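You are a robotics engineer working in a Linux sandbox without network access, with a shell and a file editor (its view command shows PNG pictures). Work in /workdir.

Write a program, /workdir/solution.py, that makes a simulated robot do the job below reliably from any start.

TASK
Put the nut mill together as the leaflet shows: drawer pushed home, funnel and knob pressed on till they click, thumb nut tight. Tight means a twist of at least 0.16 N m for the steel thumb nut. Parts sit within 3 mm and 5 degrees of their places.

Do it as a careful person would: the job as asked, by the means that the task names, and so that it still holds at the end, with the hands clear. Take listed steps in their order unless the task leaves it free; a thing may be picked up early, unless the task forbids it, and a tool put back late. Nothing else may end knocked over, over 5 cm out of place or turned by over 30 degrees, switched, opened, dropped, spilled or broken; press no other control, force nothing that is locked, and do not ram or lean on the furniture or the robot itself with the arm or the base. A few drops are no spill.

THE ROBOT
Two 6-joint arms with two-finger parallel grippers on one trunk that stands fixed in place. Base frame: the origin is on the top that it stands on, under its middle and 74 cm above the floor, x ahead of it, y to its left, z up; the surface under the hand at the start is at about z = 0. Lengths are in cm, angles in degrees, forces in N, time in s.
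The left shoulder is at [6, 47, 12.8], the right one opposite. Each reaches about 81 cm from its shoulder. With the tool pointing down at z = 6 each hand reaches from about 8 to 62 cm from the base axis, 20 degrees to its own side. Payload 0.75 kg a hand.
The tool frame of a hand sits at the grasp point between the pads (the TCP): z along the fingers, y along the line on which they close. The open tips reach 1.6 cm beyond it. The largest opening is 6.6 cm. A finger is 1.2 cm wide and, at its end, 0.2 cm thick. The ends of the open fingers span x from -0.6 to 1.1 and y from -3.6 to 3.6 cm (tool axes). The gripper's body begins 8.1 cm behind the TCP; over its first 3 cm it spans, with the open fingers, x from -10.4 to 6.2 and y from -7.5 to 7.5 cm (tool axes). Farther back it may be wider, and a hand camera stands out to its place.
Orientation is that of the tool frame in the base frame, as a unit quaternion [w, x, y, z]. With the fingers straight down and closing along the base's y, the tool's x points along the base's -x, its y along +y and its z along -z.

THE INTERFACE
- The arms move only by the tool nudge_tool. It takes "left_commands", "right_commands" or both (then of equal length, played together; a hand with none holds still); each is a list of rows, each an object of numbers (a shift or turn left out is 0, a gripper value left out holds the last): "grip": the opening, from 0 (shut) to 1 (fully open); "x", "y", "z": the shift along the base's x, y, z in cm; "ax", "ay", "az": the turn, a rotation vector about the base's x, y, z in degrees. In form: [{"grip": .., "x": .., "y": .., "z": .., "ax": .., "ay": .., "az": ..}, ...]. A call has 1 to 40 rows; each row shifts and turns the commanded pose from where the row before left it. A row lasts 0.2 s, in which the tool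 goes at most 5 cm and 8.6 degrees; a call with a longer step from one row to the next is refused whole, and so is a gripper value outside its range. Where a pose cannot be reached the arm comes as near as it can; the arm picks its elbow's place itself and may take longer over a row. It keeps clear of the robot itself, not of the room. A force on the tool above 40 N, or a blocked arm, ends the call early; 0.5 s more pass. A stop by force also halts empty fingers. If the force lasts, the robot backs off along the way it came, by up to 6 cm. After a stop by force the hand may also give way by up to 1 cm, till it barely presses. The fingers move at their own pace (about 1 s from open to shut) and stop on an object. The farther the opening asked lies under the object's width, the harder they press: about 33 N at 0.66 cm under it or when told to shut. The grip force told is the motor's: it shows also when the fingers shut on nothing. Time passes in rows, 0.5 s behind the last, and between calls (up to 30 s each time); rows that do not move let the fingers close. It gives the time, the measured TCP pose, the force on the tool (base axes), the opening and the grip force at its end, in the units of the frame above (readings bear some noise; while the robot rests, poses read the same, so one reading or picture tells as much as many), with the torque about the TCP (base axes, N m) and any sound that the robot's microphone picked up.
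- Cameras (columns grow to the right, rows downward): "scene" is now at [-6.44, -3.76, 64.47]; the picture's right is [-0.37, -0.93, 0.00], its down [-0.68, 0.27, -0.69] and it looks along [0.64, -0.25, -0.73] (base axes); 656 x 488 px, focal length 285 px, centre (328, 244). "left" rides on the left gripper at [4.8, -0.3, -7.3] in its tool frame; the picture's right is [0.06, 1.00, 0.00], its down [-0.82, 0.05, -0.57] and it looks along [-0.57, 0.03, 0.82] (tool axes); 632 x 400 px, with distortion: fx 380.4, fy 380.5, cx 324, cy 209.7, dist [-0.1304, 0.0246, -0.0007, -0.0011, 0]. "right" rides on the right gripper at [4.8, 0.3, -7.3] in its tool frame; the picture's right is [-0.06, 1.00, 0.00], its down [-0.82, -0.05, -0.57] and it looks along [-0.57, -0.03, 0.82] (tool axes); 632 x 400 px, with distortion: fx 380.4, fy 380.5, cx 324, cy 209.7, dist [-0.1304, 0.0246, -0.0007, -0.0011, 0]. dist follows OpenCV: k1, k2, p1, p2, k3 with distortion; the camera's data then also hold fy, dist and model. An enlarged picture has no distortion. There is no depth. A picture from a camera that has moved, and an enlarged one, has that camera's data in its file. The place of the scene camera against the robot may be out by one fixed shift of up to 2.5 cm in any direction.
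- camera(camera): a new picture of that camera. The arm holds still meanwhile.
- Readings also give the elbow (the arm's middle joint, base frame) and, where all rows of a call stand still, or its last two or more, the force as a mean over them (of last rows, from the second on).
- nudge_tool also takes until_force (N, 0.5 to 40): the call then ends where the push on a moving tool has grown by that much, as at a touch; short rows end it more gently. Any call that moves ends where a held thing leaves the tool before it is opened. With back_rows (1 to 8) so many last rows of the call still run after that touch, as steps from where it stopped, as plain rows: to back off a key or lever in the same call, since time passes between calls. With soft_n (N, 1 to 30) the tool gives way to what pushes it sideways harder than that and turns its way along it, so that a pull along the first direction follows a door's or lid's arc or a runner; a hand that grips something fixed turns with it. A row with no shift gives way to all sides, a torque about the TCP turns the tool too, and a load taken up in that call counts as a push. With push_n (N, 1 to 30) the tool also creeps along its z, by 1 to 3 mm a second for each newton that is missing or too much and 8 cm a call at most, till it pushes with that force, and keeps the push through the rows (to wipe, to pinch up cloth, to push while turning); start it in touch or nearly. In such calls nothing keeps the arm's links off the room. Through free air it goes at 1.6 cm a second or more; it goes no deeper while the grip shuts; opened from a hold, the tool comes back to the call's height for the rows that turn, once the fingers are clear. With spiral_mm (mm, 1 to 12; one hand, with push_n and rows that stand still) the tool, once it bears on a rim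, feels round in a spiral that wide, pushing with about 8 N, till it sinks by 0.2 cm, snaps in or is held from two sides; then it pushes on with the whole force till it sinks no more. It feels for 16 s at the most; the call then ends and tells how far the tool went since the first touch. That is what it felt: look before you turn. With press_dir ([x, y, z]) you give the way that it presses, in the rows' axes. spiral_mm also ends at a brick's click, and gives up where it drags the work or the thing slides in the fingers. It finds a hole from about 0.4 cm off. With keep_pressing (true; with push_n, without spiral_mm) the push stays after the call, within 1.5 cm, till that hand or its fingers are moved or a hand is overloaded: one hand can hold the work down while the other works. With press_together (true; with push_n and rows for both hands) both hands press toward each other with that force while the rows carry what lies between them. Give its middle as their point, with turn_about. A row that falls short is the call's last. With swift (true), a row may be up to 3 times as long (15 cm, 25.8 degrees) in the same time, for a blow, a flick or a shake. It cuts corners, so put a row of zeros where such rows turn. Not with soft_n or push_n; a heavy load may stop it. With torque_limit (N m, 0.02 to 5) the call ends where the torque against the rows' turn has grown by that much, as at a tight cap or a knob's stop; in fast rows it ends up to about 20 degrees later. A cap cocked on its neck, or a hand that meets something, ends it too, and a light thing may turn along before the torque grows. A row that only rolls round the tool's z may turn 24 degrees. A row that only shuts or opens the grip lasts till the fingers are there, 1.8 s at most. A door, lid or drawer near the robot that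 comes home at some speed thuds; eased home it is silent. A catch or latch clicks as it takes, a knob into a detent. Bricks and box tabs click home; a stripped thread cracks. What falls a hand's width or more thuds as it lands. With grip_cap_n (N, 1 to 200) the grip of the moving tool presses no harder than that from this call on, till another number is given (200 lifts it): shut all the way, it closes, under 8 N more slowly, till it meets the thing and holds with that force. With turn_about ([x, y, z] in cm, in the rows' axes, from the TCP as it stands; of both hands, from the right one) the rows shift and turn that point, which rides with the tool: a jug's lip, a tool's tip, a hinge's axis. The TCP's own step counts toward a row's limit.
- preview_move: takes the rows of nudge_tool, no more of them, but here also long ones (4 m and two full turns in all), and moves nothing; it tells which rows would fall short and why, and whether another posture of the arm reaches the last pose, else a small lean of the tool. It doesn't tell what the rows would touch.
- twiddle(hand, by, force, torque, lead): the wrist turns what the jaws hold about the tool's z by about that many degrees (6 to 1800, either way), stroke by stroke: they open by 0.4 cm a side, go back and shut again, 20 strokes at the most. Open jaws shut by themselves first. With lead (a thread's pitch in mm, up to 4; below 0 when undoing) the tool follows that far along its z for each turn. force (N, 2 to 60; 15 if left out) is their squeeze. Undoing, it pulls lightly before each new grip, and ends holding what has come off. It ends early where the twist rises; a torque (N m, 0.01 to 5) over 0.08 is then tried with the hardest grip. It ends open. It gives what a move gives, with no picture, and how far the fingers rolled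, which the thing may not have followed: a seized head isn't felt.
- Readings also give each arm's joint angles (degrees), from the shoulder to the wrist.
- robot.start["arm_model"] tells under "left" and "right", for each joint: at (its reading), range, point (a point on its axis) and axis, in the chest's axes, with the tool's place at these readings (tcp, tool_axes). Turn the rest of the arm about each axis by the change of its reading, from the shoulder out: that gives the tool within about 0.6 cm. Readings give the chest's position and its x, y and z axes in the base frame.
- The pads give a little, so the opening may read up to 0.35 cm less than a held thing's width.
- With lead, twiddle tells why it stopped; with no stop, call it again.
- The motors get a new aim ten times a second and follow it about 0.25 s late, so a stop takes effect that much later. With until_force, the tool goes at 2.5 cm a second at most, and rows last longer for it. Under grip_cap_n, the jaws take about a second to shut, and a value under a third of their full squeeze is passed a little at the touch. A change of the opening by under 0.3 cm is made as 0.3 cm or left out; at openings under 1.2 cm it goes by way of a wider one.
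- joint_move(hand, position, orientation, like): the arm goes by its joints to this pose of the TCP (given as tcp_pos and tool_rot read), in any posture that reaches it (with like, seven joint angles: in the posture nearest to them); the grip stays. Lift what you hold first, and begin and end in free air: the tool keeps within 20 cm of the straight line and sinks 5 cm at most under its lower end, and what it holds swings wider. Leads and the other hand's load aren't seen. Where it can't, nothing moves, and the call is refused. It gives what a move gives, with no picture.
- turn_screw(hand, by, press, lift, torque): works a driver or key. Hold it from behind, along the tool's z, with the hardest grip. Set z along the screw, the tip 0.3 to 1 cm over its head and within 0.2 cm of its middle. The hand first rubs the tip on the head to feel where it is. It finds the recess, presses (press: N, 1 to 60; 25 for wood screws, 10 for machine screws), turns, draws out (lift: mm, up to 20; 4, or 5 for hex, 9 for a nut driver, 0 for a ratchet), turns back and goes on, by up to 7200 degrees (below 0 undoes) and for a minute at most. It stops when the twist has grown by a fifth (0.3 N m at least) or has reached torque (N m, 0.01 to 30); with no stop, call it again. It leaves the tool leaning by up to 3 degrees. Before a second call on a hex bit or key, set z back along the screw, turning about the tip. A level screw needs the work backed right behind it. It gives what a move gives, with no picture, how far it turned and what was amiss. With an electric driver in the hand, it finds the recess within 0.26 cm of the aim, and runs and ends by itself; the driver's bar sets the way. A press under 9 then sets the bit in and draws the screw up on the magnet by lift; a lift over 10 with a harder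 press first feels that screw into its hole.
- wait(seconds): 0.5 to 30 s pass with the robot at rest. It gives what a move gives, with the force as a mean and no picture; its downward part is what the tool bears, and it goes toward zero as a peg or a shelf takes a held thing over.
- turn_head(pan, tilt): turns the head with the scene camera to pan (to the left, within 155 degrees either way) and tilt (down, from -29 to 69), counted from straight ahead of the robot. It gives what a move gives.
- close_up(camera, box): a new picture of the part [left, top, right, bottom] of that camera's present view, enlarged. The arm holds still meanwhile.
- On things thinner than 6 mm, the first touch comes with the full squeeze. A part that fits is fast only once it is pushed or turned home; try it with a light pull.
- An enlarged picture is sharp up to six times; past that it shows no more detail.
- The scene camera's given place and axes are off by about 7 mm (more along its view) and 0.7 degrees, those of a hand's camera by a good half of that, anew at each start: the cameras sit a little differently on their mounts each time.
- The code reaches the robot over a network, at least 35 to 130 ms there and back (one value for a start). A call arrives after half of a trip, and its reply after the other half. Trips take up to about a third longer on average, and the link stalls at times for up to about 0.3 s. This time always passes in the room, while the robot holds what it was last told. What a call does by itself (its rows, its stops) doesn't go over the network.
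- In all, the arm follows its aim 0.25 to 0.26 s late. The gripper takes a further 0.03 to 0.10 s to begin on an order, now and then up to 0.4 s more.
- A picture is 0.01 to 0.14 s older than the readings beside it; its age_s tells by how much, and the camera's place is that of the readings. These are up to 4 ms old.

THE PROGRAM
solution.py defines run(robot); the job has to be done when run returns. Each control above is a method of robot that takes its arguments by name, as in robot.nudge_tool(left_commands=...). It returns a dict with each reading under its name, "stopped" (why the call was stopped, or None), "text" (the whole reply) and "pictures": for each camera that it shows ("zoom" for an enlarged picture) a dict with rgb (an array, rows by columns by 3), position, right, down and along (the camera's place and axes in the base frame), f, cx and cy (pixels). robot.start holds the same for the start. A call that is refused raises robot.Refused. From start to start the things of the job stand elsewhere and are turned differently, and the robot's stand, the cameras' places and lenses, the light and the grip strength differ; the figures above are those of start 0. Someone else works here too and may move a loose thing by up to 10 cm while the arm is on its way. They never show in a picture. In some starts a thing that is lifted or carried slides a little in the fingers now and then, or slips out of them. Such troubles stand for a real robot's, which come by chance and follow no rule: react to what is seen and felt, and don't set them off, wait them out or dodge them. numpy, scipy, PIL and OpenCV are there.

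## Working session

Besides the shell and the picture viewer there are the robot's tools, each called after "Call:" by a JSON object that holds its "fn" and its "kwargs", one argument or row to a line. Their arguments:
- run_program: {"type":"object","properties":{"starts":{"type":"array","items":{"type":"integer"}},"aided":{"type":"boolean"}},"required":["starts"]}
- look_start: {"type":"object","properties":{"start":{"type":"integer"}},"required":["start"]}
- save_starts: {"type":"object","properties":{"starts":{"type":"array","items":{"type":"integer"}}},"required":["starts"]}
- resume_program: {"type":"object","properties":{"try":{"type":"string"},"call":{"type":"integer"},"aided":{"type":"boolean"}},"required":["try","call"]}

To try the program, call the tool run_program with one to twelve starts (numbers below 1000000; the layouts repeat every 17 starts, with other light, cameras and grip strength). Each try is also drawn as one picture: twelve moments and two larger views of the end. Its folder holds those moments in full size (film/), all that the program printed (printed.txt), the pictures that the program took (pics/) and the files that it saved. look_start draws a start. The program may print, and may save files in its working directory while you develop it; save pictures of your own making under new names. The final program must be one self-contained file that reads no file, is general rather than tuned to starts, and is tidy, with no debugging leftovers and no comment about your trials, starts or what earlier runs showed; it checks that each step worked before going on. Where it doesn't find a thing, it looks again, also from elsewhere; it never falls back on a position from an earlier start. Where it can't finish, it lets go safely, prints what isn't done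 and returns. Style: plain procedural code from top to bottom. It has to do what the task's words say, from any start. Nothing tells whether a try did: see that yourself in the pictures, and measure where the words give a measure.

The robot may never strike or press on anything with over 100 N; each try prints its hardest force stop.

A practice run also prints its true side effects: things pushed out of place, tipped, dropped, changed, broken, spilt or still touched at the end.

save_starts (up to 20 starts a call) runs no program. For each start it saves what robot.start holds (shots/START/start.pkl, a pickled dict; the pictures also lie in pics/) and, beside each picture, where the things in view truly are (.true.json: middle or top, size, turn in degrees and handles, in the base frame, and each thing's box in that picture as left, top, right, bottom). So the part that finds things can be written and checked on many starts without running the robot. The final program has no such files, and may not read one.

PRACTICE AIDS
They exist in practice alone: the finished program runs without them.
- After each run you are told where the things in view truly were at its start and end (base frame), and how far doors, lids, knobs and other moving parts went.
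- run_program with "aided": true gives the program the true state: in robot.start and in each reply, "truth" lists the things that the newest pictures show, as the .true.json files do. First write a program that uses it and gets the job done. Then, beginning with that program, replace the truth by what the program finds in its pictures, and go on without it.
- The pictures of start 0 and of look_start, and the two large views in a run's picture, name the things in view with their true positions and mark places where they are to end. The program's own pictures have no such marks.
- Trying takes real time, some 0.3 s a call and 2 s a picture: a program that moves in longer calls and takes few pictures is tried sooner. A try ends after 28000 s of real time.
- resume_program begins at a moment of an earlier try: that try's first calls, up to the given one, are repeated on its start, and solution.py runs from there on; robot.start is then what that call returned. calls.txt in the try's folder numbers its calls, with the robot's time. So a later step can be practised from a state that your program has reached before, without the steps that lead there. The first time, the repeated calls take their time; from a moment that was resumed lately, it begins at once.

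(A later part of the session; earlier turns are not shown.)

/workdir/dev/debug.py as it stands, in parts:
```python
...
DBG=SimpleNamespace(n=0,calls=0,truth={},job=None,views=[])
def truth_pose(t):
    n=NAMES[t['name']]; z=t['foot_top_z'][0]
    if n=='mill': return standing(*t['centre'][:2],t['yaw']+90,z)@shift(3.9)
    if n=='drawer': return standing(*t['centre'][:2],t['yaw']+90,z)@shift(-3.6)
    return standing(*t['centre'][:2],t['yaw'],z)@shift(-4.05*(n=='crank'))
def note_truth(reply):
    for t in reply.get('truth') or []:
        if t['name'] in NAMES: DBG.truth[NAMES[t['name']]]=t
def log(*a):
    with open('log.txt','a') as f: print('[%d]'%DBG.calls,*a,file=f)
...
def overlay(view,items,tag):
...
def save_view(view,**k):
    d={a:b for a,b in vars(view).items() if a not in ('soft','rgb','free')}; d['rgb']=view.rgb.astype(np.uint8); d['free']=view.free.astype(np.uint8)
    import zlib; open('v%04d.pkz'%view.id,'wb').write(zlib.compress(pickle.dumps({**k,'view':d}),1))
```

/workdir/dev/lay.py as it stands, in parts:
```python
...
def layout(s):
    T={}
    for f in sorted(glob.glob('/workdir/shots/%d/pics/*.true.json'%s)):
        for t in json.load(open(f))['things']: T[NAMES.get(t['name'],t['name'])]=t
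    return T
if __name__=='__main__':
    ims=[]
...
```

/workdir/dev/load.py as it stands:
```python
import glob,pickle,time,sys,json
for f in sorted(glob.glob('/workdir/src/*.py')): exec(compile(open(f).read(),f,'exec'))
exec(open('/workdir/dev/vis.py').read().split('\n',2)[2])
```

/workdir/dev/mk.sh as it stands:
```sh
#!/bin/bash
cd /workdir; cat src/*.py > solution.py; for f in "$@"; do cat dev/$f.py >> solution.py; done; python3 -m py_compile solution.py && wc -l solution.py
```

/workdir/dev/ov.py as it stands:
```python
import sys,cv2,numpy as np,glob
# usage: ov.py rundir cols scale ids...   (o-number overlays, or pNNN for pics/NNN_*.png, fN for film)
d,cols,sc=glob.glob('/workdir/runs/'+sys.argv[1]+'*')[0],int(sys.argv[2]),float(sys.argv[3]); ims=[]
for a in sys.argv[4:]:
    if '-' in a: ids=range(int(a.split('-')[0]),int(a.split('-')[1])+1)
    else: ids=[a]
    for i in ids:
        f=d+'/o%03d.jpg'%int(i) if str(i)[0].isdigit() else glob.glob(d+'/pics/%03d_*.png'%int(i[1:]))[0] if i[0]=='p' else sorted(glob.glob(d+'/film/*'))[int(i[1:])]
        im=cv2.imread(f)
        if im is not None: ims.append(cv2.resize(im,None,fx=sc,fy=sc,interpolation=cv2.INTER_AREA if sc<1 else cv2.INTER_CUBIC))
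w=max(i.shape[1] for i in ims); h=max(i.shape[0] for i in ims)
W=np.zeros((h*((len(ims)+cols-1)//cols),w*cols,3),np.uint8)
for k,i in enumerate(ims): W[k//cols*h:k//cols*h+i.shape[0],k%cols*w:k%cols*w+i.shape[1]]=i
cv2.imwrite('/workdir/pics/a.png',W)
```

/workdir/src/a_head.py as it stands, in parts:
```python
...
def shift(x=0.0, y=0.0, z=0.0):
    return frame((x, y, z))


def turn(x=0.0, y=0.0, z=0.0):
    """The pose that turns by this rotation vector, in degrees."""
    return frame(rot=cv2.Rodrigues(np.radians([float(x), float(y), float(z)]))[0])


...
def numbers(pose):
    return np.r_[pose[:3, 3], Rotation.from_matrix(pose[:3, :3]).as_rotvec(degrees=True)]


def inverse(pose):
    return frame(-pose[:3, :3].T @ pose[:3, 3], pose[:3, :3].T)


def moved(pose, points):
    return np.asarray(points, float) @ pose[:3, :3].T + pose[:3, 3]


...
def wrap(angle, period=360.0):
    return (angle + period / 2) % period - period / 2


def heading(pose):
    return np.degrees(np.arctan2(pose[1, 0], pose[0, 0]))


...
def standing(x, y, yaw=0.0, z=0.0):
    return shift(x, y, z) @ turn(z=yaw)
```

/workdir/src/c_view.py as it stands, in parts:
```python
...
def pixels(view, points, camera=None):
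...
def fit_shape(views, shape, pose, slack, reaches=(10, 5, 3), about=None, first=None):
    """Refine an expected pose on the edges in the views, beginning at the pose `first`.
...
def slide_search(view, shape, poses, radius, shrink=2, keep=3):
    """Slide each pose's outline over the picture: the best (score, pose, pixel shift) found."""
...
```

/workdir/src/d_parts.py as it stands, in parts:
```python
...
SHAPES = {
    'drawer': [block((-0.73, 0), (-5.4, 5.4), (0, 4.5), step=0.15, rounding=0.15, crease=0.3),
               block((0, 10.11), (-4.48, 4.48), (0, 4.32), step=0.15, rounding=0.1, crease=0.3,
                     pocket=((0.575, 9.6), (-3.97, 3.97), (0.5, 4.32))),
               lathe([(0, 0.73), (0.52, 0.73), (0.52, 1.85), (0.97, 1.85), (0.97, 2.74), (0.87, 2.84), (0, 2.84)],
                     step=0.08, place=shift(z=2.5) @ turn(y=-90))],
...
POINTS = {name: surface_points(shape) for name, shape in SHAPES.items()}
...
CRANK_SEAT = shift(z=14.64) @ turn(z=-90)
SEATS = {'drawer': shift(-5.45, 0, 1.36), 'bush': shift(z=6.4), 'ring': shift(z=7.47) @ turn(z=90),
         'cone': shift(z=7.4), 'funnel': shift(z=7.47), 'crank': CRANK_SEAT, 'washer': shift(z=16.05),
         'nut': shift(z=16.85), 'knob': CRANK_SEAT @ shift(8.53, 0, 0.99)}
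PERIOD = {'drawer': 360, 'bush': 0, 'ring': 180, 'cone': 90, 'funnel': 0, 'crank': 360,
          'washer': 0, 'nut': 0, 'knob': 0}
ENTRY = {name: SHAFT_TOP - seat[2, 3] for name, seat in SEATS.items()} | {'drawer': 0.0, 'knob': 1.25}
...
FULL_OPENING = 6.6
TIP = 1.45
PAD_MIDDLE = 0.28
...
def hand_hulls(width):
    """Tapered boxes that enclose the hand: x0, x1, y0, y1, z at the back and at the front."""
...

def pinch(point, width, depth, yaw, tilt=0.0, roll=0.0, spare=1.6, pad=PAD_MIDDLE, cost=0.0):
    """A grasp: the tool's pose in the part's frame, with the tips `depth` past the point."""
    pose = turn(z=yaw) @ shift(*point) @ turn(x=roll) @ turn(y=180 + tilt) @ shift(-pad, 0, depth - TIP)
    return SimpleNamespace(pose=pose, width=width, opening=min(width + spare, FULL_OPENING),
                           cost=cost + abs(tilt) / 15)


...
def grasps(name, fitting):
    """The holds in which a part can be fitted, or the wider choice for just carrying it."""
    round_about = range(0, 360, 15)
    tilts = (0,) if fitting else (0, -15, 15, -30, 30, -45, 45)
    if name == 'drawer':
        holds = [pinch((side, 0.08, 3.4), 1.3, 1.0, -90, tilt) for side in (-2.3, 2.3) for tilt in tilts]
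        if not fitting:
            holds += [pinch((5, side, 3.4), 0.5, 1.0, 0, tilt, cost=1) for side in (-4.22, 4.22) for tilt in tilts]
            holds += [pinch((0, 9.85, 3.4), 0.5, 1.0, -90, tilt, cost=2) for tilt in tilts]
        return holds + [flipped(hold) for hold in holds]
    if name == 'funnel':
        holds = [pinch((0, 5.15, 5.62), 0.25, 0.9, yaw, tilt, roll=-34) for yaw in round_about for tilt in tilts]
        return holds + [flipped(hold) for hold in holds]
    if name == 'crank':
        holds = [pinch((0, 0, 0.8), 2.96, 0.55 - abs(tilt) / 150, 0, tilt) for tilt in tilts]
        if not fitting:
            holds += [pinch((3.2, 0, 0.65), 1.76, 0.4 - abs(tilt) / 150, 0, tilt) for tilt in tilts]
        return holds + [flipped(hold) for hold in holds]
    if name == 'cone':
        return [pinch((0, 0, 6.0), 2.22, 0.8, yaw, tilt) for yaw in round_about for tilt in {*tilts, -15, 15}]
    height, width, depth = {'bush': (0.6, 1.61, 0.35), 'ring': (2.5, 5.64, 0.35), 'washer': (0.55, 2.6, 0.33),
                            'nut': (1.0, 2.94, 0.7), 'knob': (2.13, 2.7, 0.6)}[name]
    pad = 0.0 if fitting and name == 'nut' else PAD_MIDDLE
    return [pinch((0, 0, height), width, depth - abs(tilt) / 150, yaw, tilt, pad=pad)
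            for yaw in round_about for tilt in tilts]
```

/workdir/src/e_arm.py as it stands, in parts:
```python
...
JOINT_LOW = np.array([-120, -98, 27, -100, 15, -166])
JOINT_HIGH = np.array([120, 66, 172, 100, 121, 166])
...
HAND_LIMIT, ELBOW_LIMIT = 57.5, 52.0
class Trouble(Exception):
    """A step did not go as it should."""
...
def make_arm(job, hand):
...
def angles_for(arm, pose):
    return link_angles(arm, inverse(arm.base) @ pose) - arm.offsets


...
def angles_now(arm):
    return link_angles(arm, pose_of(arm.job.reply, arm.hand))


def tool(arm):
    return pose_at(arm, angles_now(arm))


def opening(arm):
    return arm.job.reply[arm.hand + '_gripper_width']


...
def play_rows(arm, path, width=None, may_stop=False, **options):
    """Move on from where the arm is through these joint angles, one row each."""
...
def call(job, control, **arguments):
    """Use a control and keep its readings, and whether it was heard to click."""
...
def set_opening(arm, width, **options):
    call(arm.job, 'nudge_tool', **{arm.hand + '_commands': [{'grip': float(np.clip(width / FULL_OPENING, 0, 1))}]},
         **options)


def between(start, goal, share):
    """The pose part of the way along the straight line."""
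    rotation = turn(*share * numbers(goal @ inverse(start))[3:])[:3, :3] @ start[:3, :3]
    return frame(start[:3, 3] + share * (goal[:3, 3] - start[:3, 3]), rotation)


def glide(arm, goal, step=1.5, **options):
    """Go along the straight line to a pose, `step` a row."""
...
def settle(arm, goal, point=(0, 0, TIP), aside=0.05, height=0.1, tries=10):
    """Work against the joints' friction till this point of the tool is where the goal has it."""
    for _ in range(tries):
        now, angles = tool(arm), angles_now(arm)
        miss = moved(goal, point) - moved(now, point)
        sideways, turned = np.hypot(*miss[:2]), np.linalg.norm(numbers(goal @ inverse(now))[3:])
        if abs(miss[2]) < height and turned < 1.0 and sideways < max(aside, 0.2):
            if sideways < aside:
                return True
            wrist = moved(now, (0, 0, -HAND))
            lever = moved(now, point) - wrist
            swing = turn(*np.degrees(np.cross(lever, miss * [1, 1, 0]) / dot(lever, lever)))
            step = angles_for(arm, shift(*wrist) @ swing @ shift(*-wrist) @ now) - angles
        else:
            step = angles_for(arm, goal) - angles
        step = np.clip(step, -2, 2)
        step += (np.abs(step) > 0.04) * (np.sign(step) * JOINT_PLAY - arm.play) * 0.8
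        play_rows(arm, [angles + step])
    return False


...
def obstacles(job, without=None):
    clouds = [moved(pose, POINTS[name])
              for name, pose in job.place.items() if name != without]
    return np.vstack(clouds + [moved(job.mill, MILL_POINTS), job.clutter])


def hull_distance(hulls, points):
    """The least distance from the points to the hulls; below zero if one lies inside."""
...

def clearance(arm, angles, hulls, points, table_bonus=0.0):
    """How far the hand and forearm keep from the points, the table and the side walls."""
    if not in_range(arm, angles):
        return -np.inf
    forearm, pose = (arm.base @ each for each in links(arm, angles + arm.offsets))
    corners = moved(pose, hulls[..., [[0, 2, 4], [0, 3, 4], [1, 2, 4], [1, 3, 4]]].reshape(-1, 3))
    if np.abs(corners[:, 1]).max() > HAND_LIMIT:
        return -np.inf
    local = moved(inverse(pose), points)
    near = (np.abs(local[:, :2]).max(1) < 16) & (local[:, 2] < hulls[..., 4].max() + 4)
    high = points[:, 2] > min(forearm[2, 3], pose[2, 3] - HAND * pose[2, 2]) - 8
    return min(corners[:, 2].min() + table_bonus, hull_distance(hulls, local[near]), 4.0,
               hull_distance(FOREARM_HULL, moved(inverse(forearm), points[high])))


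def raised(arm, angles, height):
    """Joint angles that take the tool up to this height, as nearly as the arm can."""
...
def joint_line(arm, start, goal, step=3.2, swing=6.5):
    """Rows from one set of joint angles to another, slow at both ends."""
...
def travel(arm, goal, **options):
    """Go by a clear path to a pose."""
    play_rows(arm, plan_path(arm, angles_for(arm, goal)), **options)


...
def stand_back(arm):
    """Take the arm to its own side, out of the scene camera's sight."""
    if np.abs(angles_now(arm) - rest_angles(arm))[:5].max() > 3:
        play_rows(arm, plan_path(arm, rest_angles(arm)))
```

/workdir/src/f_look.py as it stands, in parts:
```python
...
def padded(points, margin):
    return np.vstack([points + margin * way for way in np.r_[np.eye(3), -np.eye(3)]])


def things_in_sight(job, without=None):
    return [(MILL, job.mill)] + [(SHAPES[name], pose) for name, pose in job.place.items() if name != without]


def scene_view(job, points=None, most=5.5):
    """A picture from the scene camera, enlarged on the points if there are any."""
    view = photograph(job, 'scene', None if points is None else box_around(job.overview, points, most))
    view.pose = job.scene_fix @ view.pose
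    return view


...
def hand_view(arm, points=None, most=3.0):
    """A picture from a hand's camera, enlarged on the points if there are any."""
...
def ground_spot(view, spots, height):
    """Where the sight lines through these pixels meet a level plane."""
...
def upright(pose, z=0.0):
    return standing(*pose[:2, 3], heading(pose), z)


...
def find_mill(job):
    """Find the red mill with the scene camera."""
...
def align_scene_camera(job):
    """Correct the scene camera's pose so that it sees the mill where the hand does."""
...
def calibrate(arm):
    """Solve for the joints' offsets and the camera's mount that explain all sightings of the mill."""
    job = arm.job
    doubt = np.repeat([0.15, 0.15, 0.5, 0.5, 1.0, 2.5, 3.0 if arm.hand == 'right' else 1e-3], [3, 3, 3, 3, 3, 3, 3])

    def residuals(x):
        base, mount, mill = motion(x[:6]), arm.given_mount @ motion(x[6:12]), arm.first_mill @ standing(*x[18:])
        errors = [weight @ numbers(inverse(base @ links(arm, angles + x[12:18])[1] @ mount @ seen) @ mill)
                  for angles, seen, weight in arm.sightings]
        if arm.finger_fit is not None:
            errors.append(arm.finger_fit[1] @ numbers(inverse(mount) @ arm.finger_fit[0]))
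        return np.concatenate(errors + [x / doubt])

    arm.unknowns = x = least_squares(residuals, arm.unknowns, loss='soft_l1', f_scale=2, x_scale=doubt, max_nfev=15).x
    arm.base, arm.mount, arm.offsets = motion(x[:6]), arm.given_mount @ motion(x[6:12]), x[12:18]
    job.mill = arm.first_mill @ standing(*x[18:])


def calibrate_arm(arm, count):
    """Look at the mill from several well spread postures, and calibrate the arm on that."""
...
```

View /workdir/pics/a.png

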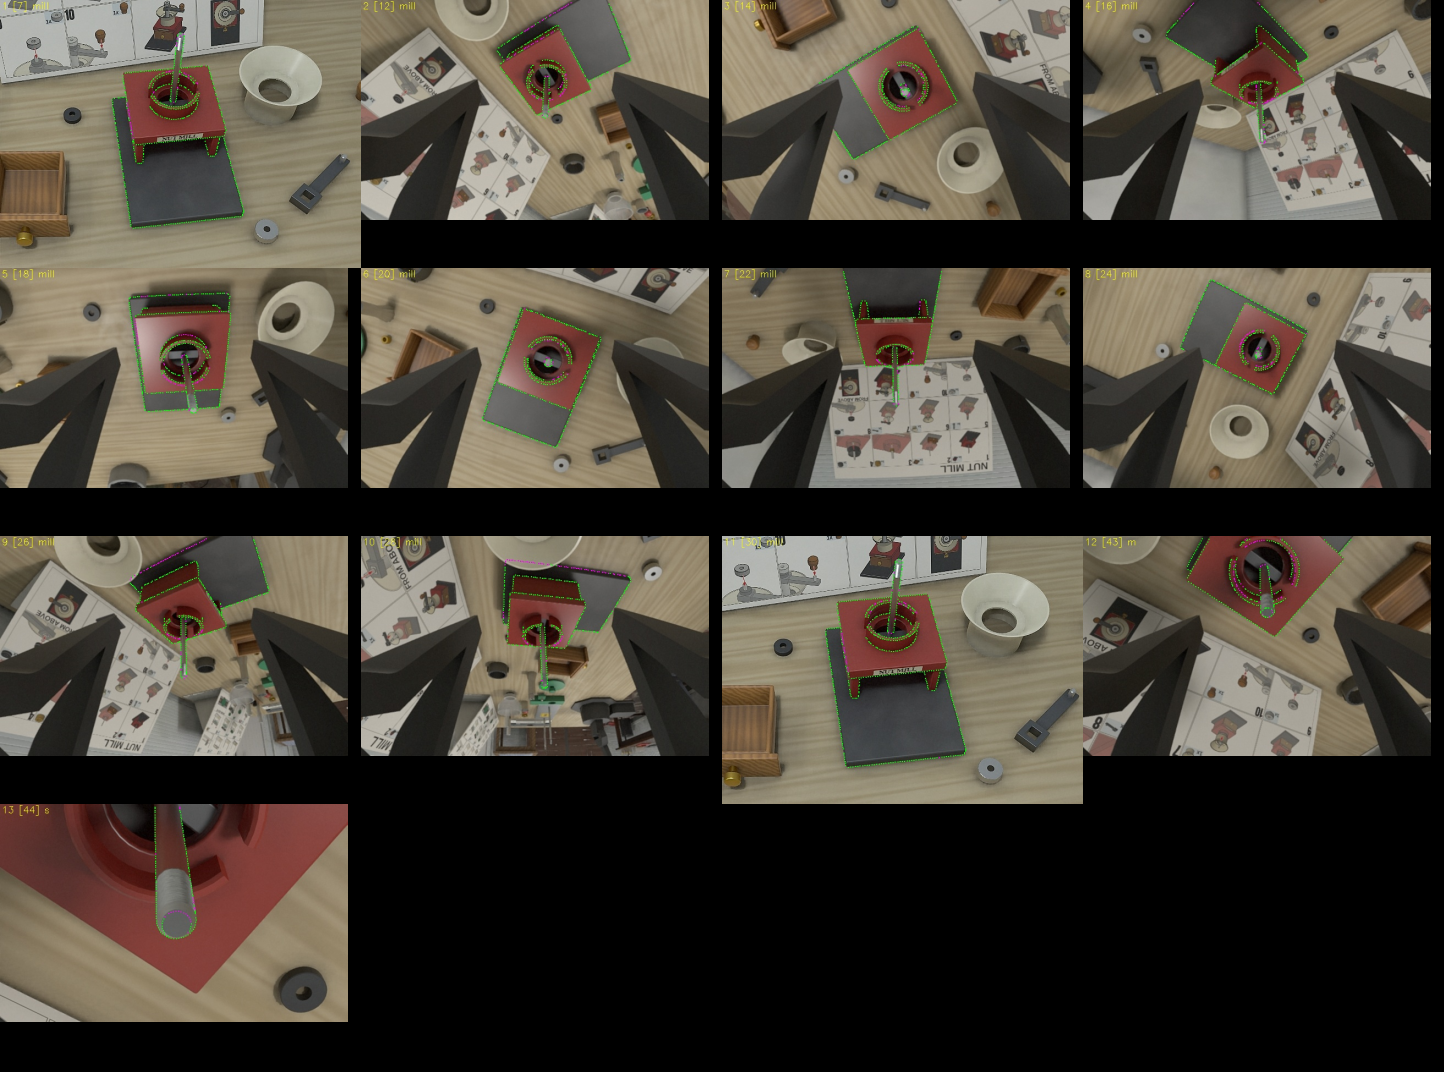

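```bash
cd /workdir && python3 - <<'E'
p='/workdir/src/e_arm.py'; s=open(p).read()
s=s.replace('''def clearance(arm, angles, hulls, points, table_bonus=0.0):
    """How far the hand and forearm keep from the points, the table and the side walls."""''','''def clearance(arm, angles, hulls, points, low=False):
    """How far the hand and forearm keep from the points and, unless working low, from the table."""''')
s=s.replace('''    if np.abs(corners[:, 1]).max() > HAND_LIMIT:
        return -np.inf''','''    if np.abs(corners[:, 1]).max() > HAND_LIMIT or (low and corners[:, 2].min() < -0.05):
        return -np.inf''')
s=s.replace('''    return min(corners[:, 2].min() + table_bonus, hull_distance(hulls, local[near]), 4.0,''','''    return min(4.0, 4.0 if low else corners[:, 2].min(), hull_distance(hulls, local[near]),''')
s=s.replace('''    for _ in range(tries):
        now, angles = tool(arm), angles_now(arm)
''','''    for left in range(tries, -1, -1):
        now, angles = tool(arm), angles_now(arm)
''').replace('''        play_rows(arm, [angles + step])
    return False''','''        if left:
            play_rows(arm, [angles + step])
    return False''')
open(p,'w').write(s)
p='/workdir/src/f_look.py'; s=open(p).read()
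s=s.replace('''    doubt = np.repeat([0.15, 0.15, 0.5, 0.5, 1.0, 2.5, 3.0 if arm.hand == 'right' else 1e-3], [3, 3, 3, 3, 3, 3, 3])''','''    doubt = np.repeat([0.3, 0.15, 0.5, 0.5, 1.0, 2.5, 3.0 if arm.hand == 'right' else 1e-3], 3)''')
open(p,'w').write(s)
E
cat > src/h_hold.py <<'E'


# ---------------------------------------------------------------- choosing a hold

HOVER = 6.0


def turned_seats(job, name):
    """The poses in which a part is in its place."""
    seat = job.mill @ SEATS[name]
    if name == 'crank':
        seat = seat @ turn(z=wrap(heading(job.place['cone']) - heading(seat), 90))
    if name == 'knob':
        seat = upright(job.place['crank'] @ inverse(CRANK_SEAT) @ SEATS[name], seat[2, 3])
    return [seat @ turn(z=yaw) for yaw in range(0, 360, PERIOD[name] or 20)]


def way_in(name, seat):
    """The poses through which a part is led, from above to where it is let go."""
    if name == 'drawer':
        return [seat @ shift(-11.6, 0, 3), seat @ shift(-11.6, 0, 0.15), seat @ shift(-5.5, 0, 0.15)]
    return [seat @ shift(z=height) for height in (ENTRY[name] + 2, ENTRY[name], 3.0 if name == 'bush' else 0.0)]


def strain(arm, poses, width, points, least):
    """How awkward these poses of the tool are; infinite if one is barred."""
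    hulls, worst = hand_hulls(width), 0.0
    for pose in poses:
        angles = angles_for(arm, pose)
        room = clearance(arm, angles, hulls, points, low=True)
        if room < least:
            return np.inf
        spare = np.minimum(angles - JOINT_LOW, JOINT_HIGH - angles)
        worst = max(worst, 2 * np.exp(-spare / 8).sum() + abs(angles[5]) / 150 + 3 * max(0.0, 1 - room))
    return worst


def pick_strain(arm, pose, grasp, points):
    at = pose @ grasp.pose
    cost = strain(arm, [at, at @ shift(z=-2.5), shift(z=4) @ at], grasp.opening, points, 0.3)
    return cost if np.isinf(cost) else cost + strain(arm, [at @ shift(z=-HOVER)], FULL_OPENING, points, 0.8) / 2


def best_seat(arm, name, grip, width):
    """The least strain of fitting a part that sits so in the hand, and the seat for that."""
    points = obstacles(arm.job, without=name)
    return min(((strain(arm, [pose @ inverse(grip) for pose in way_in(name, seat)], width, points, 0.0), seat)
                for seat in turned_seats(arm.job, name)), key=lambda item: item[0])


def fitting_grasp(job, name, pose):
    """The best hold in which the right hand can take a part from this pose and fit it, or None."""
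    arm, best, least = job.right, None, np.inf
    points = np.vstack([obstacles(job, without=name), moved(pose, POINTS[name])])
    options = [(grasp.cost + pick_strain(arm, pose, grasp, points), grasp) for grasp in grasps(name, True)]
    for cost, grasp in sorted(options, key=lambda item: item[0]):
        if cost >= least or (best is not None and not PERIOD[name] and name != 'funnel'):
            break
        cost += best_seat(arm, name, inverse(grasp.pose), grasp.width)[0]
        if cost < least:
            best, least = grasp, cost
    return best


def free_spots(job, name):
    """Standing poses on bare table in front of the mill, the roomiest first."""
    others = obstacles(job, without=name)[:, :2]
    middle = (POINTS[name].min(0) + POINTS[name].max(0)) * [0.5, 0.5, 0]
    radius = np.linalg.norm((POINTS[name] - middle)[:, :2], axis=1).max()
    spots = []
    for x, y in itertools.product(range(6, 40, 3), range(-42, 9, 3)):
        room = np.linalg.norm(others - (x, y), axis=1).min() - radius
        on_mill = np.abs(moved(inverse(job.mill), (x, y, 0))[:2] - (-6, 0)) < (13 + radius, 7.5 + radius)
        if room > 2.0 and not on_mill.all():
            spots.append((np.hypot(x - 15, y + 8) / 12 - min(room, 5), x, y))
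    yaws = range(0, PERIOD[name] or 360, 30)
    return [[standing(x, y, yaw) @ shift(*-middle) for yaw in yaws] for _, x, y in sorted(spots)]


def plan_relay(job, name):
    """An arm, a hold and a free spot by which a part can be brought to where it can be fitted from."""
    pose, others = job.place[name], obstacles(job, without=name)
    points = np.vstack([others, moved(pose, POINTS[name])])
    options = [(grasp.cost + pick_strain(arm, pose, grasp, points) + (arm is job.left), arm, grasp)
               for arm in (job.right, job.left) for grasp in grasps(name, False)]
    options = sorted((option for option in options if np.isfinite(option[0])), key=lambda option: option[0])
    spots = free_spots(job, name)[:40]
    for _, arm, grasp in options[:12] + options[12::4]:
        for choices in spots:
            costs = [pick_strain(arm, spot, grasp, others) for spot in choices]
            for index in np.argsort(costs)[:3]:
                if costs[index] < 4 and fitting_grasp(job, name, choices[index]) is not None:
                    return arm, grasp, choices[index]
    raise Trouble(f'neither hand can get at the {name}')


# ---------------------------------------------------------------- taking and putting down

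def look_closely(arm, name):
    """Refine a part's pose with the hand's camera; False if it is not there."""
    job, pose, shape = arm.job, arm.job.place[name], SHAPES[name]
    view = hand_view(arm, padded(moved(pose, POINTS[name]), 1.8))
    view.blockers += things_in_sight(job, without=name)
    fit = fit_near(view, name, pose, 1.5)
    if fit.support < 0.5:
        return False
    job.place[name] = fit.pose
    return True


def fit_near(view, name, pose, radius):
    """The best fit of a part that rests as in this pose, within a radius of it."""
    shape, middle = SHAPES[name], moved(pose, POINTS[name].mean(0))
    scale = view.focal[0] / np.linalg.norm(middle - view.pose[:3, 3])
    shrink, fits = max(1, round(scale / 14)), []
    yaws = (-8, -4, 0, 4, 8) if PERIOD[name] else (0,)
    turned = [shift(*middle) @ turn(z=yaw) @ shift(*-middle) @ pose for yaw in yaws]
    for _, guess, slide in slide_search(view, shape, turned, radius * scale, shrink):
        spot = ground_spot(view, pixels(view, middle) + slide, middle[2])[0]
        fits.append(fit_shape([view], shape, shift(*spot - middle) @ guess, [1, 1, 0.05, 0, 0, 10 * (len(yaws) > 1)],
                              (3 * shrink + 3, 2 * shrink + 2, 4, 3), about=shift(*spot)))
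    return max(fits, key=lambda fit: fit.support)


def measure_grip(arm):
    """Measure how the part sits between the fingers; raise if it is gone."""
    name, shape = arm.held, SHAPES[arm.held]
    if opening(arm) < 0.5 * arm.grasp.width - 0.3:
        raise Trouble(f'the {name} is not in the hand')
    view = hand_view(arm, padded(moved(tool(arm) @ arm.grip, POINTS[name]), 0.6))
    view.blockers += things_in_sight(arm.job)
    pads = view.tool @ shift(PAD_MIDDLE, 0, TIP - 0.5)
    slack = [0.3, 0.05, 0.15, 2.0, 3.0, 4.0]
    fit = fit_shape([view], shape, view.tool @ arm.grip, slack, (24, 16, 10, 6, 4, 3), about=pads)
    if fit.support > 0.4:
        arm.grip = inverse(view.tool) @ fit.pose
    return fit


def take(arm, name, grasp):
    """Take a part in this hold; False, with nothing touched, if it is no longer where it was."""
    job, before = arm.job, arm.job.place[name]
    travel(arm, before @ grasp.pose @ shift(z=-HOVER))
    if not look_closely(arm, name):
        del job.place[name]
        return False
    pose = job.place[name]
    if np.isinf(pick_strain(arm, pose, grasp, obstacles(job))):
        return False
    goal = pose @ grasp.pose
    set_opening(arm, grasp.opening)
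    glide(arm, goal @ shift(z=-grasp.approach))
    settle(arm, goal @ shift(z=0.3 - grasp.approach), aside=0.15, height=0.3, tries=4)
    glide(arm, goal @ shift(z=-0.2), step=0.8)
    settle(arm, goal, aside=0.1, height=0.1, tries=6)
    set_opening(arm, 0.0)
    arm.held, arm.grasp, arm.grip = name, grasp, inverse(tool(arm)) @ job.place.pop(name)
    arm.grip[1, 3] = inverse(grasp.pose)[1, 3] if not PERIOD[name] and name != 'funnel' else arm.grip[1, 3]
    glide(arm, shift(z=5) @ tool(arm))
    measure_grip(arm)
    return True


def carrying(arm, pose):
    """The tool's pose that has the held part at this pose."""
    return pose @ inverse(arm.grip)


def let_go(arm):
    """Open the fingers and draw them off the part."""
    name, pose = arm.held, tool(arm) @ arm.grip
    set_opening(arm, min(opening(arm) + 1.2, FULL_OPENING))
    arm.job.place[name], arm.held = pose, None
    back_off(arm, arm.grasp.approach + 2)


def back_off(arm, distance):
    glide(arm, tool(arm) @ shift(z=-distance), step=1.0)


def lower(arm, pose, heights, give=0.45):
    """Lower the held part toward a pose through these heights; the height at which it rests or ends."""
    pressed = 0.0
    for height in heights:
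        goal = carrying(arm, shift(z=height) @ pose)
        glide(arm, goal, step=0.5)
        pressed += tool(arm)[2, 3] - goal[2, 3]
        if pressed > give:
            break
    return (tool(arm) @ arm.grip)[2, 3] - pose[2, 3]


def put_down(arm, spot):
    travel(arm, carrying(arm, shift(z=4) @ spot))
    measure_grip(arm)
    glide(arm, carrying(arm, shift(z=1.2) @ spot))
    lower(arm, spot, (0.6, 0.2, -0.1))
    name = arm.held
    let_go(arm)
    arm.job.place[name] = upright(arm.job.place[name])
    set_opening(arm, FULL_OPENING) if False else None


def relay(job, name):
    """Bring a part to a free spot within easy reach of the right hand."""
    arm, grasp, spot = plan_relay(job, name)
    if arm is job.left and not arm.sightings:
        stand_back(job.right)
        calibrate_arm(arm, 6)
        return
    stand_back(job.right if arm is job.left else job.left)
    if take(arm, name, grasp):
        put_down(arm, spot)
E
python3 - <<'E'
p='/workdir/src/h_hold.py'; s=open(p).read()
s=s.replace("    set_opening(arm, FULL_OPENING) if False else None\n","")
s=s.replace('''    travel(arm, before @ grasp.pose @ shift(z=-HOVER))
''','''    travel(arm, before @ grasp.pose @ shift(z=-HOVER))
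    if opening(arm) < FULL_OPENING - 0.3:
        set_opening(arm, FULL_OPENING)
''')
s=s.replace("    job, pose, shape = arm.job, arm.job.place[name], SHAPES[name]\n","    job, pose = arm.job, arm.job.place[name]\n")
open(p,'w').write(s)
p='/workdir/src/d_parts.py'; s=open(p).read()
s=s.replace('''pad=PAD_MIDDLE, cost=0.0):''','''pad=PAD_MIDDLE, cost=0.0, approach=2.0):''')
s=s.replace('''                           cost=cost + abs(tilt) / 15)''','''                           cost=cost + abs(tilt) / 15, approach=approach + depth - 0.5)''')
s=s.replace('''        return [pinch((0, 0, 6.0), 2.22, 0.8, yaw, tilt) for yaw in round_about for tilt in {*tilts, -15, 15}]''','''        return [pinch((0, 0, 6.0), 2.22, 0.8, yaw, tilt, approach=4.0)
                for yaw in round_about for tilt in {*tilts, -15, 15}]''')
open(p,'w').write(s)
E
cat > src/i_fit.py <<'E'


# ---------------------------------------------------------------- fitting the parts

def lead_on(arm, seat):
    """Lead the held part down over the shaft, collar or pin; the height above its seat at the end."""
    name, entry = arm.held, ENTRY[arm.held]
    above, _, last = way_in(name, seat)
    travel(arm, carrying(arm, above))
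    measure_grip(arm)
    glide(arm, carrying(arm, shift(z=entry + 0.9) @ seat))
    settle(arm, carrying(arm, shift(z=entry + 0.3) @ seat), arm.grip[:3, 3], height=0.15)
    end = last[2, 3] - seat[2, 3]
    heights = [entry - 0.1, entry - 0.5, *np.arange(entry - 1, end, -0.7)]
    return lower(arm, seat, [height for height in heights if height > end + 0.2] + [end, end - 0.15])


def push_pose(job, point, direction, width, yaws, tilts):
    """The best pose of the right hand that has its fingertips at a point and leans toward a direction."""
    arm, points = job.right, obstacles(job)
    poses = [shift(*point) @ turn(z=direction + yaw) @ turn(y=180 - tilt * np.cos(np.radians(yaw)))
             @ shift(-PAD_MIDDLE, 0, -TIP) for yaw in yaws for tilt in tilts]
    return min(poses, key=lambda pose: strain(arm, [pose @ shift(z=-1), pose @ shift(z=-HOVER)], width, points, 0.0))


def fit_drawer(job, seat):
    arm = job.right
    above, level, inside = way_in('drawer', seat)
    travel(arm, carrying(arm, above))
    measure_grip(arm)
    glide(arm, carrying(arm, shift(z=0.6) @ level))
    settle(arm, carrying(arm, level), moved(arm.grip, (10, 0, 0)), aside=0.08)
    for share in (0.2, 0.4, 0.7, 1.0):
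        glide(arm, carrying(arm, between(level, inside, share)), step=0.6)
    lower(arm, inside, (-0.2,))
    let_go(arm)


def push_drawer(job):
    arm, seat = job.right, job.mill @ SEATS['drawer']
    out = moved(inverse(seat), job.place['drawer'][:3, 3])[0]
    home = push_pose(job, moved(seat, (out - 1.1, 0, 2.2)), heading(seat), 3.0, (0, 180), (35,))
    along = seat[:3, 0]
    travel(arm, shift(*-1.5 * along) @ shift(z=4) @ home)
    set_opening(arm, 3.0)
    glide(arm, shift(*-1.0 * along) @ home)
    settle(arm, shift(*-0.6 * along) @ home, aside=0.15, height=0.2, tries=4)
    for left in [*np.arange(-out - 1, 0.5, -1.5), 0.4, 0.0, -0.2, -0.3]:
        glide(arm, shift(*(-out - left) * along) @ home, step=0.3)
    job.place['drawer'] = seat
    glide(arm, shift(*-1.5 * along) @ tool(arm))
    back_off(arm, 5)


def press_on(job, name):
    """Press the funnel by its inner shoulder, or the knob by its top, till it clicks."""
    arm, seat = job.right, turned_seats(job, name)[0]
    height, width = (3.35, 5.3) if name == 'funnel' else (3.1, 0.6)
    pose = push_pose(job, moved(seat, (0, 0, height)), 0, width, range(0, 360, 15), (0,))
    travel(arm, shift(z=9 if name == 'funnel' else 4) @ pose)
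    set_opening(arm, width)
    glide(arm, shift(z=2) @ pose)
    settle(arm, shift(z=1.4) @ pose, aside=0.1, height=0.2, tries=5)
    clicks = job.clicks
    for _ in range(12):
        if not glide(arm, shift(z=-0.3) @ upright_of(pose, tool(arm)), step=0.3, may_stop=True) or job.clicks > clicks:
            break
    glide(arm, shift(z=9 if name == 'funnel' else 4) @ pose)


def upright_of(pose, now):
    return shift(z=now[2, 3] - pose[2, 3]) @ pose


def tighten_nut(job):
    arm = job.right
    for _ in range(3):
        reply = call(job, 'twiddle', hand='right', by=900, force=15, torque=0.22, lead=1.25)
    job.place['nut'], arm.held = job.mill @ SEATS['nut'], None
    back_off(arm, 5)


def fit_part(job, name):
    arm = job.right
    for _ in range(6):
        grasp = fitting_grasp(job, name, job.place[name])
        if grasp is None:
            relay(job, name)
            continue
        stand_back(job.left)
        if take(arm, name, grasp):
            break
    seat = best_seat(arm, name, arm.grip, opening(arm))[1]
    if name == 'drawer':
        fit_drawer(job, seat)
        push_drawer(job)
        return
    lead_on(arm, seat)
    if name == 'nut':
        tighten_nut(job)
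        return
    let_go(arm)
    job.place[name] = seat
    if name in ('funnel', 'knob'):
        press_on(job, name)
E
cat > dev/hooks.py <<'E'
def wrap_fn(name,after=None,before=None):
    f=globals()[name]
    def g(*a,**k):
        if before: before(*a,**k)
        r=f(*a,**k)
        if after: after(r,*a,**k)
        return r
    globals()[name]=g
def rel(name):
    t=DBG.truth.get(name)
    if t is None: return None
    m=truth_pose(DBG.truth['mill']); return numbers(inverse(SEATS[name])@inverse(m)@truth_pose(t))[[0,1,2,5]],t['tilt']
def force(arm): return np.array(arm.job.reply[arm.hand+'_wrist_force'])
def _near(f,view,name,pose,radius):
    log('fit_near',name,round(f.support,2),f.count,numbers(inverse(pose)@f.pose)[[0,1,2,5]],'o',overlay(view,[(SHAPES[name],f.pose)],name)); save_view(view,name=name,pose=pose,kind='near')
wrap_fn('fit_near',_near)
def _grip0(arm): DBG.grip=arm.grip
def _grip(f,arm):
    v=DBG.views[-1]; P=shift(PAD_MIDDLE,0,TIP-.5)
    log('grip',arm.held,'w',opening(arm),round(f.support,2),f.count,numbers(inverse(P)@inverse(v.tool)@f.pose@inverse(DBG.grip)@P),'o',overlay(v,[(SHAPES[arm.held],f.pose)],'grip '+arm.held)); save_view(v,name=arm.held,grip=DBG.grip,kind='grip',w=opening(arm))
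wrap_fn('measure_grip',_grip,_grip0)
def _glide(r,arm,goal,**k):
    if DBG.verbose: log('  glide err',moved(tool(arm),(0,0,TIP))-moved(goal,(0,0,TIP)),'z %.2f'%moved(tool(arm),(0,0,TIP))[2],'F',force(arm),'w',opening(arm))
DBG.verbose=False
wrap_fn('glide',_glide)
def _s0(*a,**k): DBG.s0=DBG.calls
def _settle(r,arm,goal,point=(0,0,TIP),**k): log(' settle',r,DBG.calls-DBG.s0,moved(tool(arm),point)-moved(goal,point))
wrap_fn('settle',_settle,_s0)
def _v(x):
    def f(*a,**k): DBG.verbose=x
    return f
for n in ('lower','push_drawer','press_on','fit_drawer'):
    if n in globals(): wrap_fn(n,_v(False),_v(True))
wrap_fn('take',None,lambda arm,name,g:log('take',arm.hand,name,'cost',g.cost,angles_for(arm,arm.job.place[name]@g.pose)))
wrap_fn('plan_relay',lambda r,job,name:log('relay',name,r[0].hand,r[2][:2,3],heading(r[2])))
E
cat > dev/e7.py <<'E'
def from_truth(job):
    fix=job.mill@inverse(truth_pose(DBG.truth['mill']))
    for n in SHAPES:
        if n in DBG.truth: job.place[n]=fix@truth_pose(DBG.truth[n])
    foot=min([t['centre'][0]-9.65 for t in job.robot.start['truth'] if t['name']=='leaflet']+[51.9])
    job.clutter=np.array([(foot+s*.73,y,s) for s in np.arange(0,26,1.5) for y in np.arange(-42,6,1.5)]+[(6+10*np.cos(a),sy+10*np.sin(a),z) for a in np.arange(0,6.28,.15) for sy in (-47,47) for z in (2,7,12)]+[(29.5+4.7*np.cos(a),23+4.7*np.sin(a),2) for a in np.arange(0,6.28,.2)])
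def run(robot):
    job=SimpleNamespace(robot=robot,reply=robot.start,place={},clutter=np.zeros((0,3)),clicks=0,scene_fix=np.eye(4),mill=shift(200))
    note_truth(robot.start); t0=_time.time()
    job.left,job.right=left,right=make_arm(job,'left'),make_arm(job,'right')
    for arm in (left,right):
        play_rows(arm,joint_line(arm,angles_now(arm),raised(arm,angles_now(arm),29))); stand_back(arm)
    find_mill(job); from_truth(job); job.place={}
    calibrate_arm(right,9); log('cal',right.unknowns)
    stand_back(right); align_scene_camera(job); from_truth(job)
    for name in SEATS:
        log('=====',name,'t',job.reply['time'],round(_time.time()-t0))
        fit_part(job,name); stand_back(right)
        v=scene_view(job,padded(moved(job.place[name],POINTS[name]),2)); v.blockers=things_in_sight(job,without=name)
        f=fit_shape([v],SHAPES[name],job.place[name],[.1,.1,.3,1,1,3]); save_view(v,name=name,pose=job.place[name],kind='seat')
        log('SEAT',name,rel(name),'fit',round(f.support,2),numbers(inverse(job.place[name])@f.pose),'o',overlay(v,[(SHAPES[name],f.pose)],name),'mill',DBG.truth['mill']['centre'],DBG.truth['mill']['yaw'])
E
dev/mk.sh debug hooks e7
cat > dev/plan_test.py <<'E'
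exec(open('/workdir/dev/load.py').read())
src=open('/workdir/dev/debug.py').read(); exec(src[:src.index('def note_truth')])
sys.path.insert(0,'/workdir/dev'); from lay import layout
def fake(s):
    st=pickle.load(open('/workdir/shots/%d/start.pkl'%s,'rb')); T=layout(s)
    job=SimpleNamespace(robot=SimpleNamespace(start=st),reply=st,place={n:truth_pose(T[n]) for n in SHAPES if n in T},mill=truth_pose(T['mill' if 'mill' in T else 'body']))
    foot=46.9 if s in (6,8) else 51.9
    job.clutter=np.array([(foot+s*.73,y,s) for s in np.arange(0,26,1.5) for y in np.arange(-42,6,1.5)]+[(6+10*np.cos(a),sy+10*np.sin(a),z) for a in np.arange(0,6.28,.15) for sy in (-47,47) for z in (2,7,12)]+[(29.5+4.7*np.cos(a),23+4.7*np.sin(a),2) for a in np.arange(0,6.28,.2)])
    job.left,job.right=make_arm(job,'left'),make_arm(job,'right'); return job
if __name__=='__main__':
  for s in map(int,sys.argv[1:]):
    job=fake(s); out=[]; t0=time.time()
    for name in SEATS:
        if name not in job.place: continue
        g=fitting_grasp(job,name,job.place[name]); tag=''
        if g is None:
            try:
                arm,gr,spot=plan_relay(job,name); tag='%s%.0f>(%.0f,%.0f)'%(arm.hand[0],gr.cost*15,*spot[:2,3]); job.place[name]=spot; g=fitting_grasp(job,name,spot)
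            except Trouble: out.append(name+':FAIL'); job.place[name]=job.mill@SEATS[name]; continue
        c,seat=best_seat(job.right,name,inverse(g.pose),g.width); out.append('%s:%s%.1f'%(name,tag+' '*bool(tag),c)); job.place[name]=seat
    print(s,round(time.time()-t0),' '.join(out),flush=True)
E
(timeout 280 python3 dev/plan_test.py 0 1 2 3 4 5 6 7 8 &  timeout 280 python3 dev/plan_test.py 9 10 11 12 13 14 15 16; wait)
```

```text
1376 solution.py
9 3 drawer:2.2 bush:1.8 ring:2.8 cone:l0>(15,-6) 1.0 funnel:0.1 crank:2.8 washer:2.6 nut:2.2 knob:r15>(15,-9) 0.0
0 3 drawer:0.2 bush:l0>(15,-9) 1.8 ring:l0>(15,-9) 2.9 cone:l0>(15,-9) 1.0 funnel:0.1 crank:2.1 washer:2.5 nut:2.1 knob:0.1
10 2 drawer:0.2 ring:l0>(12,-9) 2.8 cone:0.8 funnel:0.1 crank:2.1 washer:r15>(15,-6) 2.7 nut:2.2 knob:0.0
1 2 drawer:0.2 bush:1.8 ring:l0>(15,0) 2.7 cone:1.0 funnel:0.1 crank:FAIL washer:r30>(15,-6) 2.7 nut:2.2 knob:0.1
11 3 drawer:0.3 bush:1.8 ring:l0>(9,-9) 2.8 cone:l0>(12,-9) 1.2 funnel:0.1 crank:2.7 washer:2.7 nut:2.2 knob:0.1
2 3 drawer:0.2 bush:1.8 ring:l0>(15,-3) 2.9 cone:l0>(15,-6) 1.0 funnel:0.1 crank:r0>(9,-7) 2.8 washer:2.6 nut:2.1 knob:0.1
3 3 drawer:1.2 bush:l0>(15,-6) 1.8 ring:2.8 cone:l0>(12,-9) 1.1 funnel:0.1 crank:2.6 washer:r30>(12,-9) 2.6 nut:2.2 knob:0.1
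12 5 drawer:0.3 bush:l0>(15,-9) 1.8 ring:r15>(15,-6) 2.8 cone:l0>(15,-6) 1.0 funnel:0.1 crank:2.1 washer:FAIL nut:r30>(15,-9) 2.2 knob:r15>(15,-9) 0.1
13 2 drawer:0.2 bush:1.8 ring:3.1 cone:0.9 funnel:0.1 crank:2.1 washer:2.6 nut:r15>(15,-6) 2.1 knob:0.1
4 4 drawer:0.3 bush:l0>(15,-9) 1.8 ring:r15>(12,-9) 2.8 cone:l0>(15,-9) 1.0 funnel:0.1 crank:2.7 washer:2.5 nut:2.2 knob:r15>(15,-9) 0.1
14 4 drawer:0.3 bush:1.8 ring:l15>(15,-3) 2.8 cone:l0>(15,-3) 1.0 funnel:0.1 crank:2.1 washer:r15>(15,-9) 2.7 nut:2.1 knob:r15>(15,-9) 0.1
5 3 drawer:0.2 ring:l0>(12,-6) 2.8 cone:l0>(12,-9) 1.0 funnel:0.1 crank:FAIL washer:2.5 nut:2.2 knob:0.0
6 1 drawer:0.2 ring:2.9 cone:0.9 funnel:0.1 crank:2.0 washer:r15>(15,-3) 2.6 nut:2.1 knob:0.1
15 3 drawer:0.2 bush:l0>(12,-9) 1.8 ring:3.1 cone:l0>(12,-9) 0.9 funnel:0.1 crank:2.1 washer:2.6 nut:2.1 knob:r15>(12,-9) 0.1
7 3 drawer:0.2 bush:r15>(9,-12) 1.8 ring:2.8 cone:l0>(9,-3) 1.0 funnel:0.1 crank:2.0 washer:2.6 nut:2.2 knob:r15>(15,-6) 0.0
16 3 drawer:1.6 bush:l0>(15,-6) 1.8 ring:l0>(12,-9) 2.8 cone:0.9 funnel:0.1 crank:r15>(12,-7) 2.7 washer:2.7 nut:r15>(15,-6) 2.1 knob:0.1
8 2 drawer:2.3 bush:l0>(12,-3) 1.8 ring:2.8 cone:1.0 funnel:0.1 crank:r0>(6,-7) 2.8 washer:2.5 nut:r15>(12,-3) 2.2 knob:0.1
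```

Call:
{"fn": "run_program", "kwargs": {
  "starts": [0],
  "aided": true
}}

```text
start 0: the program crashed; ended at 81 s after 41 calls; force stops 0; side effects: mill drawer is still touched; picture: runs/010_start0/film.png
truly, at the start (base frame, cm): red mill body middle [33.6, -17.5, 9.2], turned -94.0 degrees; wooden mill drawer middle [28.9, 3.1, 2.3], turned -100.0 degrees; toothed ring middle [47.5, 10.5, 1.5], turned -2.0 degrees; brass bush middle [32.3, 13.6, 0.5], turned -131.0 degrees; grinding cone middle [37.2, 14.9, 4.3], turned -84.0 degrees; iron crank middle [25.3, -36.6, 1.1], turned -56.0 degrees; black washer middle [43.5, -4.6, 0.4], turned -29.0 degrees; cream feed funnel middle [40.2, -34.2, 3.2], turned 100.0 degrees; wooden crank knob middle [39.2, -48.7, 1.6], turned 163.0 degrees; steel thumb nut middle [19.1, -26.2, 0.8], turned -89.0 degrees; green hopper lid middle [29.5, 23.0, 1.6], turned 90.0 degrees; leaflet middle [61.5, -15.9, 13.3], turned -89.0 degrees; hopper middle [44.5, 33.0, 3.9], turned 90.0 degrees; green portion slide middle [29.5, 35.3, 1.6], turned 0.0 degrees; steel spout middle [38.7, 42.7, 2.0], turned 90.0 degrees; long sleeve middle [46.0, 46.5, 5.6], turned 90.0 degrees
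truly, at the end (base frame, cm): red mill body middle [33.6, -17.5, 9.2], turned -94.0 degrees; wooden mill drawer middle [28.8, 2.7, 5.0], turned -101.0 degrees; toothed ring middle [47.5, 10.5, 1.5], turned -2.0 degrees; brass bush middle [32.3, 13.6, 0.5], turned -131.0 degrees; grinding cone middle [37.2, 14.9, 4.3], turned -84.0 degrees; iron crank middle [25.3, -36.6, 1.1], turned -56.0 degrees; black washer middle [43.5, -4.6, 0.4], turned -29.0 degrees; cream feed funnel middle [40.2, -34.2, 3.2], turned 100.0 degrees; steel thumb nut middle [19.1, -26.2, 0.8], turned -89.0 degrees; green hopper lid middle [29.5, 23.0, 1.6], turned 90.0 degrees; long sleeve middle [46.0, 46.5, 5.6], turned 90.0 degrees; steel spout middle [38.7, 42.7, 2.0], turned 90.0 degrees; filler base middle [27.5, 55.5, 8.7], turned -90.0 degrees; green portion slide middle [29.5, 35.3, 1.6], turned 0.0 degrees; hopper middle [44.5, 33.0, 3.9], turned 90.0 degrees; long sleeve middle [46.0, 64.5, 5.6], turned 90.0 degrees
Traceback (most recent call last):
  File "solution.py", line 1373, in run
    fit_part(job,name); stand_back(right)
    ~~~~~~~~^^^^^^^^^^
  File "solution.py", line 1270, in fit_part
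    fit_drawer(job, seat)
    ~~~~~~~~~~^^^^^^^^^^^
  File "solution.py", line 1325, in g
    r=f(*a,**k)
  File "solution.py", line 1204, in fit_drawer
    travel(arm, carrying(arm, above))
    ~~~~~~^^^^^^^^^^^^^^^^^^^^^^^^^^^
  File "solution.py", line 772, in travel
    play_rows(arm, plan_path(arm, angles_for(arm, goal)), **options)
                   ~~~~~~~~~^^^^^^^^^^^^^^^^^^^^^^^^^^^^
  File "solution.py", line 767, in plan_path
    raise Trouble(f'the {arm.hand} arm has no clear way')
<run_path>.Trouble: the right arm has no clear way
```

```bash
cd /workdir && cat runs/010_start0/log.txt; ls runs/010_start0/film; python3 dev/ov.py 010 2 1 1 2 f11
```

```text
[28] cal [ 0.009  0.008 -0.438 -0.171  0.005  0.002 -0.305 -0.075 -0.48  -0.347 -0.117  0.014  0.012 -0.073 -0.254 -2.48  -1.551  1.51  -0.847 -0.844 -0.138]
[31] ===== drawer t 66.4 41
[31] take right drawer cost 0.0 [ 67.178  38.688  67.66    2.544  75.37  -13.717]
[33] fit_near drawer 0.83 694 [-0.027  0.198 -0.089 -0.441] o 1
[36]  settle True 1 [-0.041 -0.144 -0.27 ]
[38]  settle True 1 [-0.018  0.014 -0.089]
[41] grip drawer w 1.21 0.8 423 [-0.018 -0.098 -0.038 -0.533 -0.257 -0.249] o 2
00_0s.png
01_5s.png
02_11s.png
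03_16s.png
04_25s.png
05_38s.png
06_48s.png
07_58s.png
08_66s.png
09_73s.png
10_79s.png
11_81s.png
```

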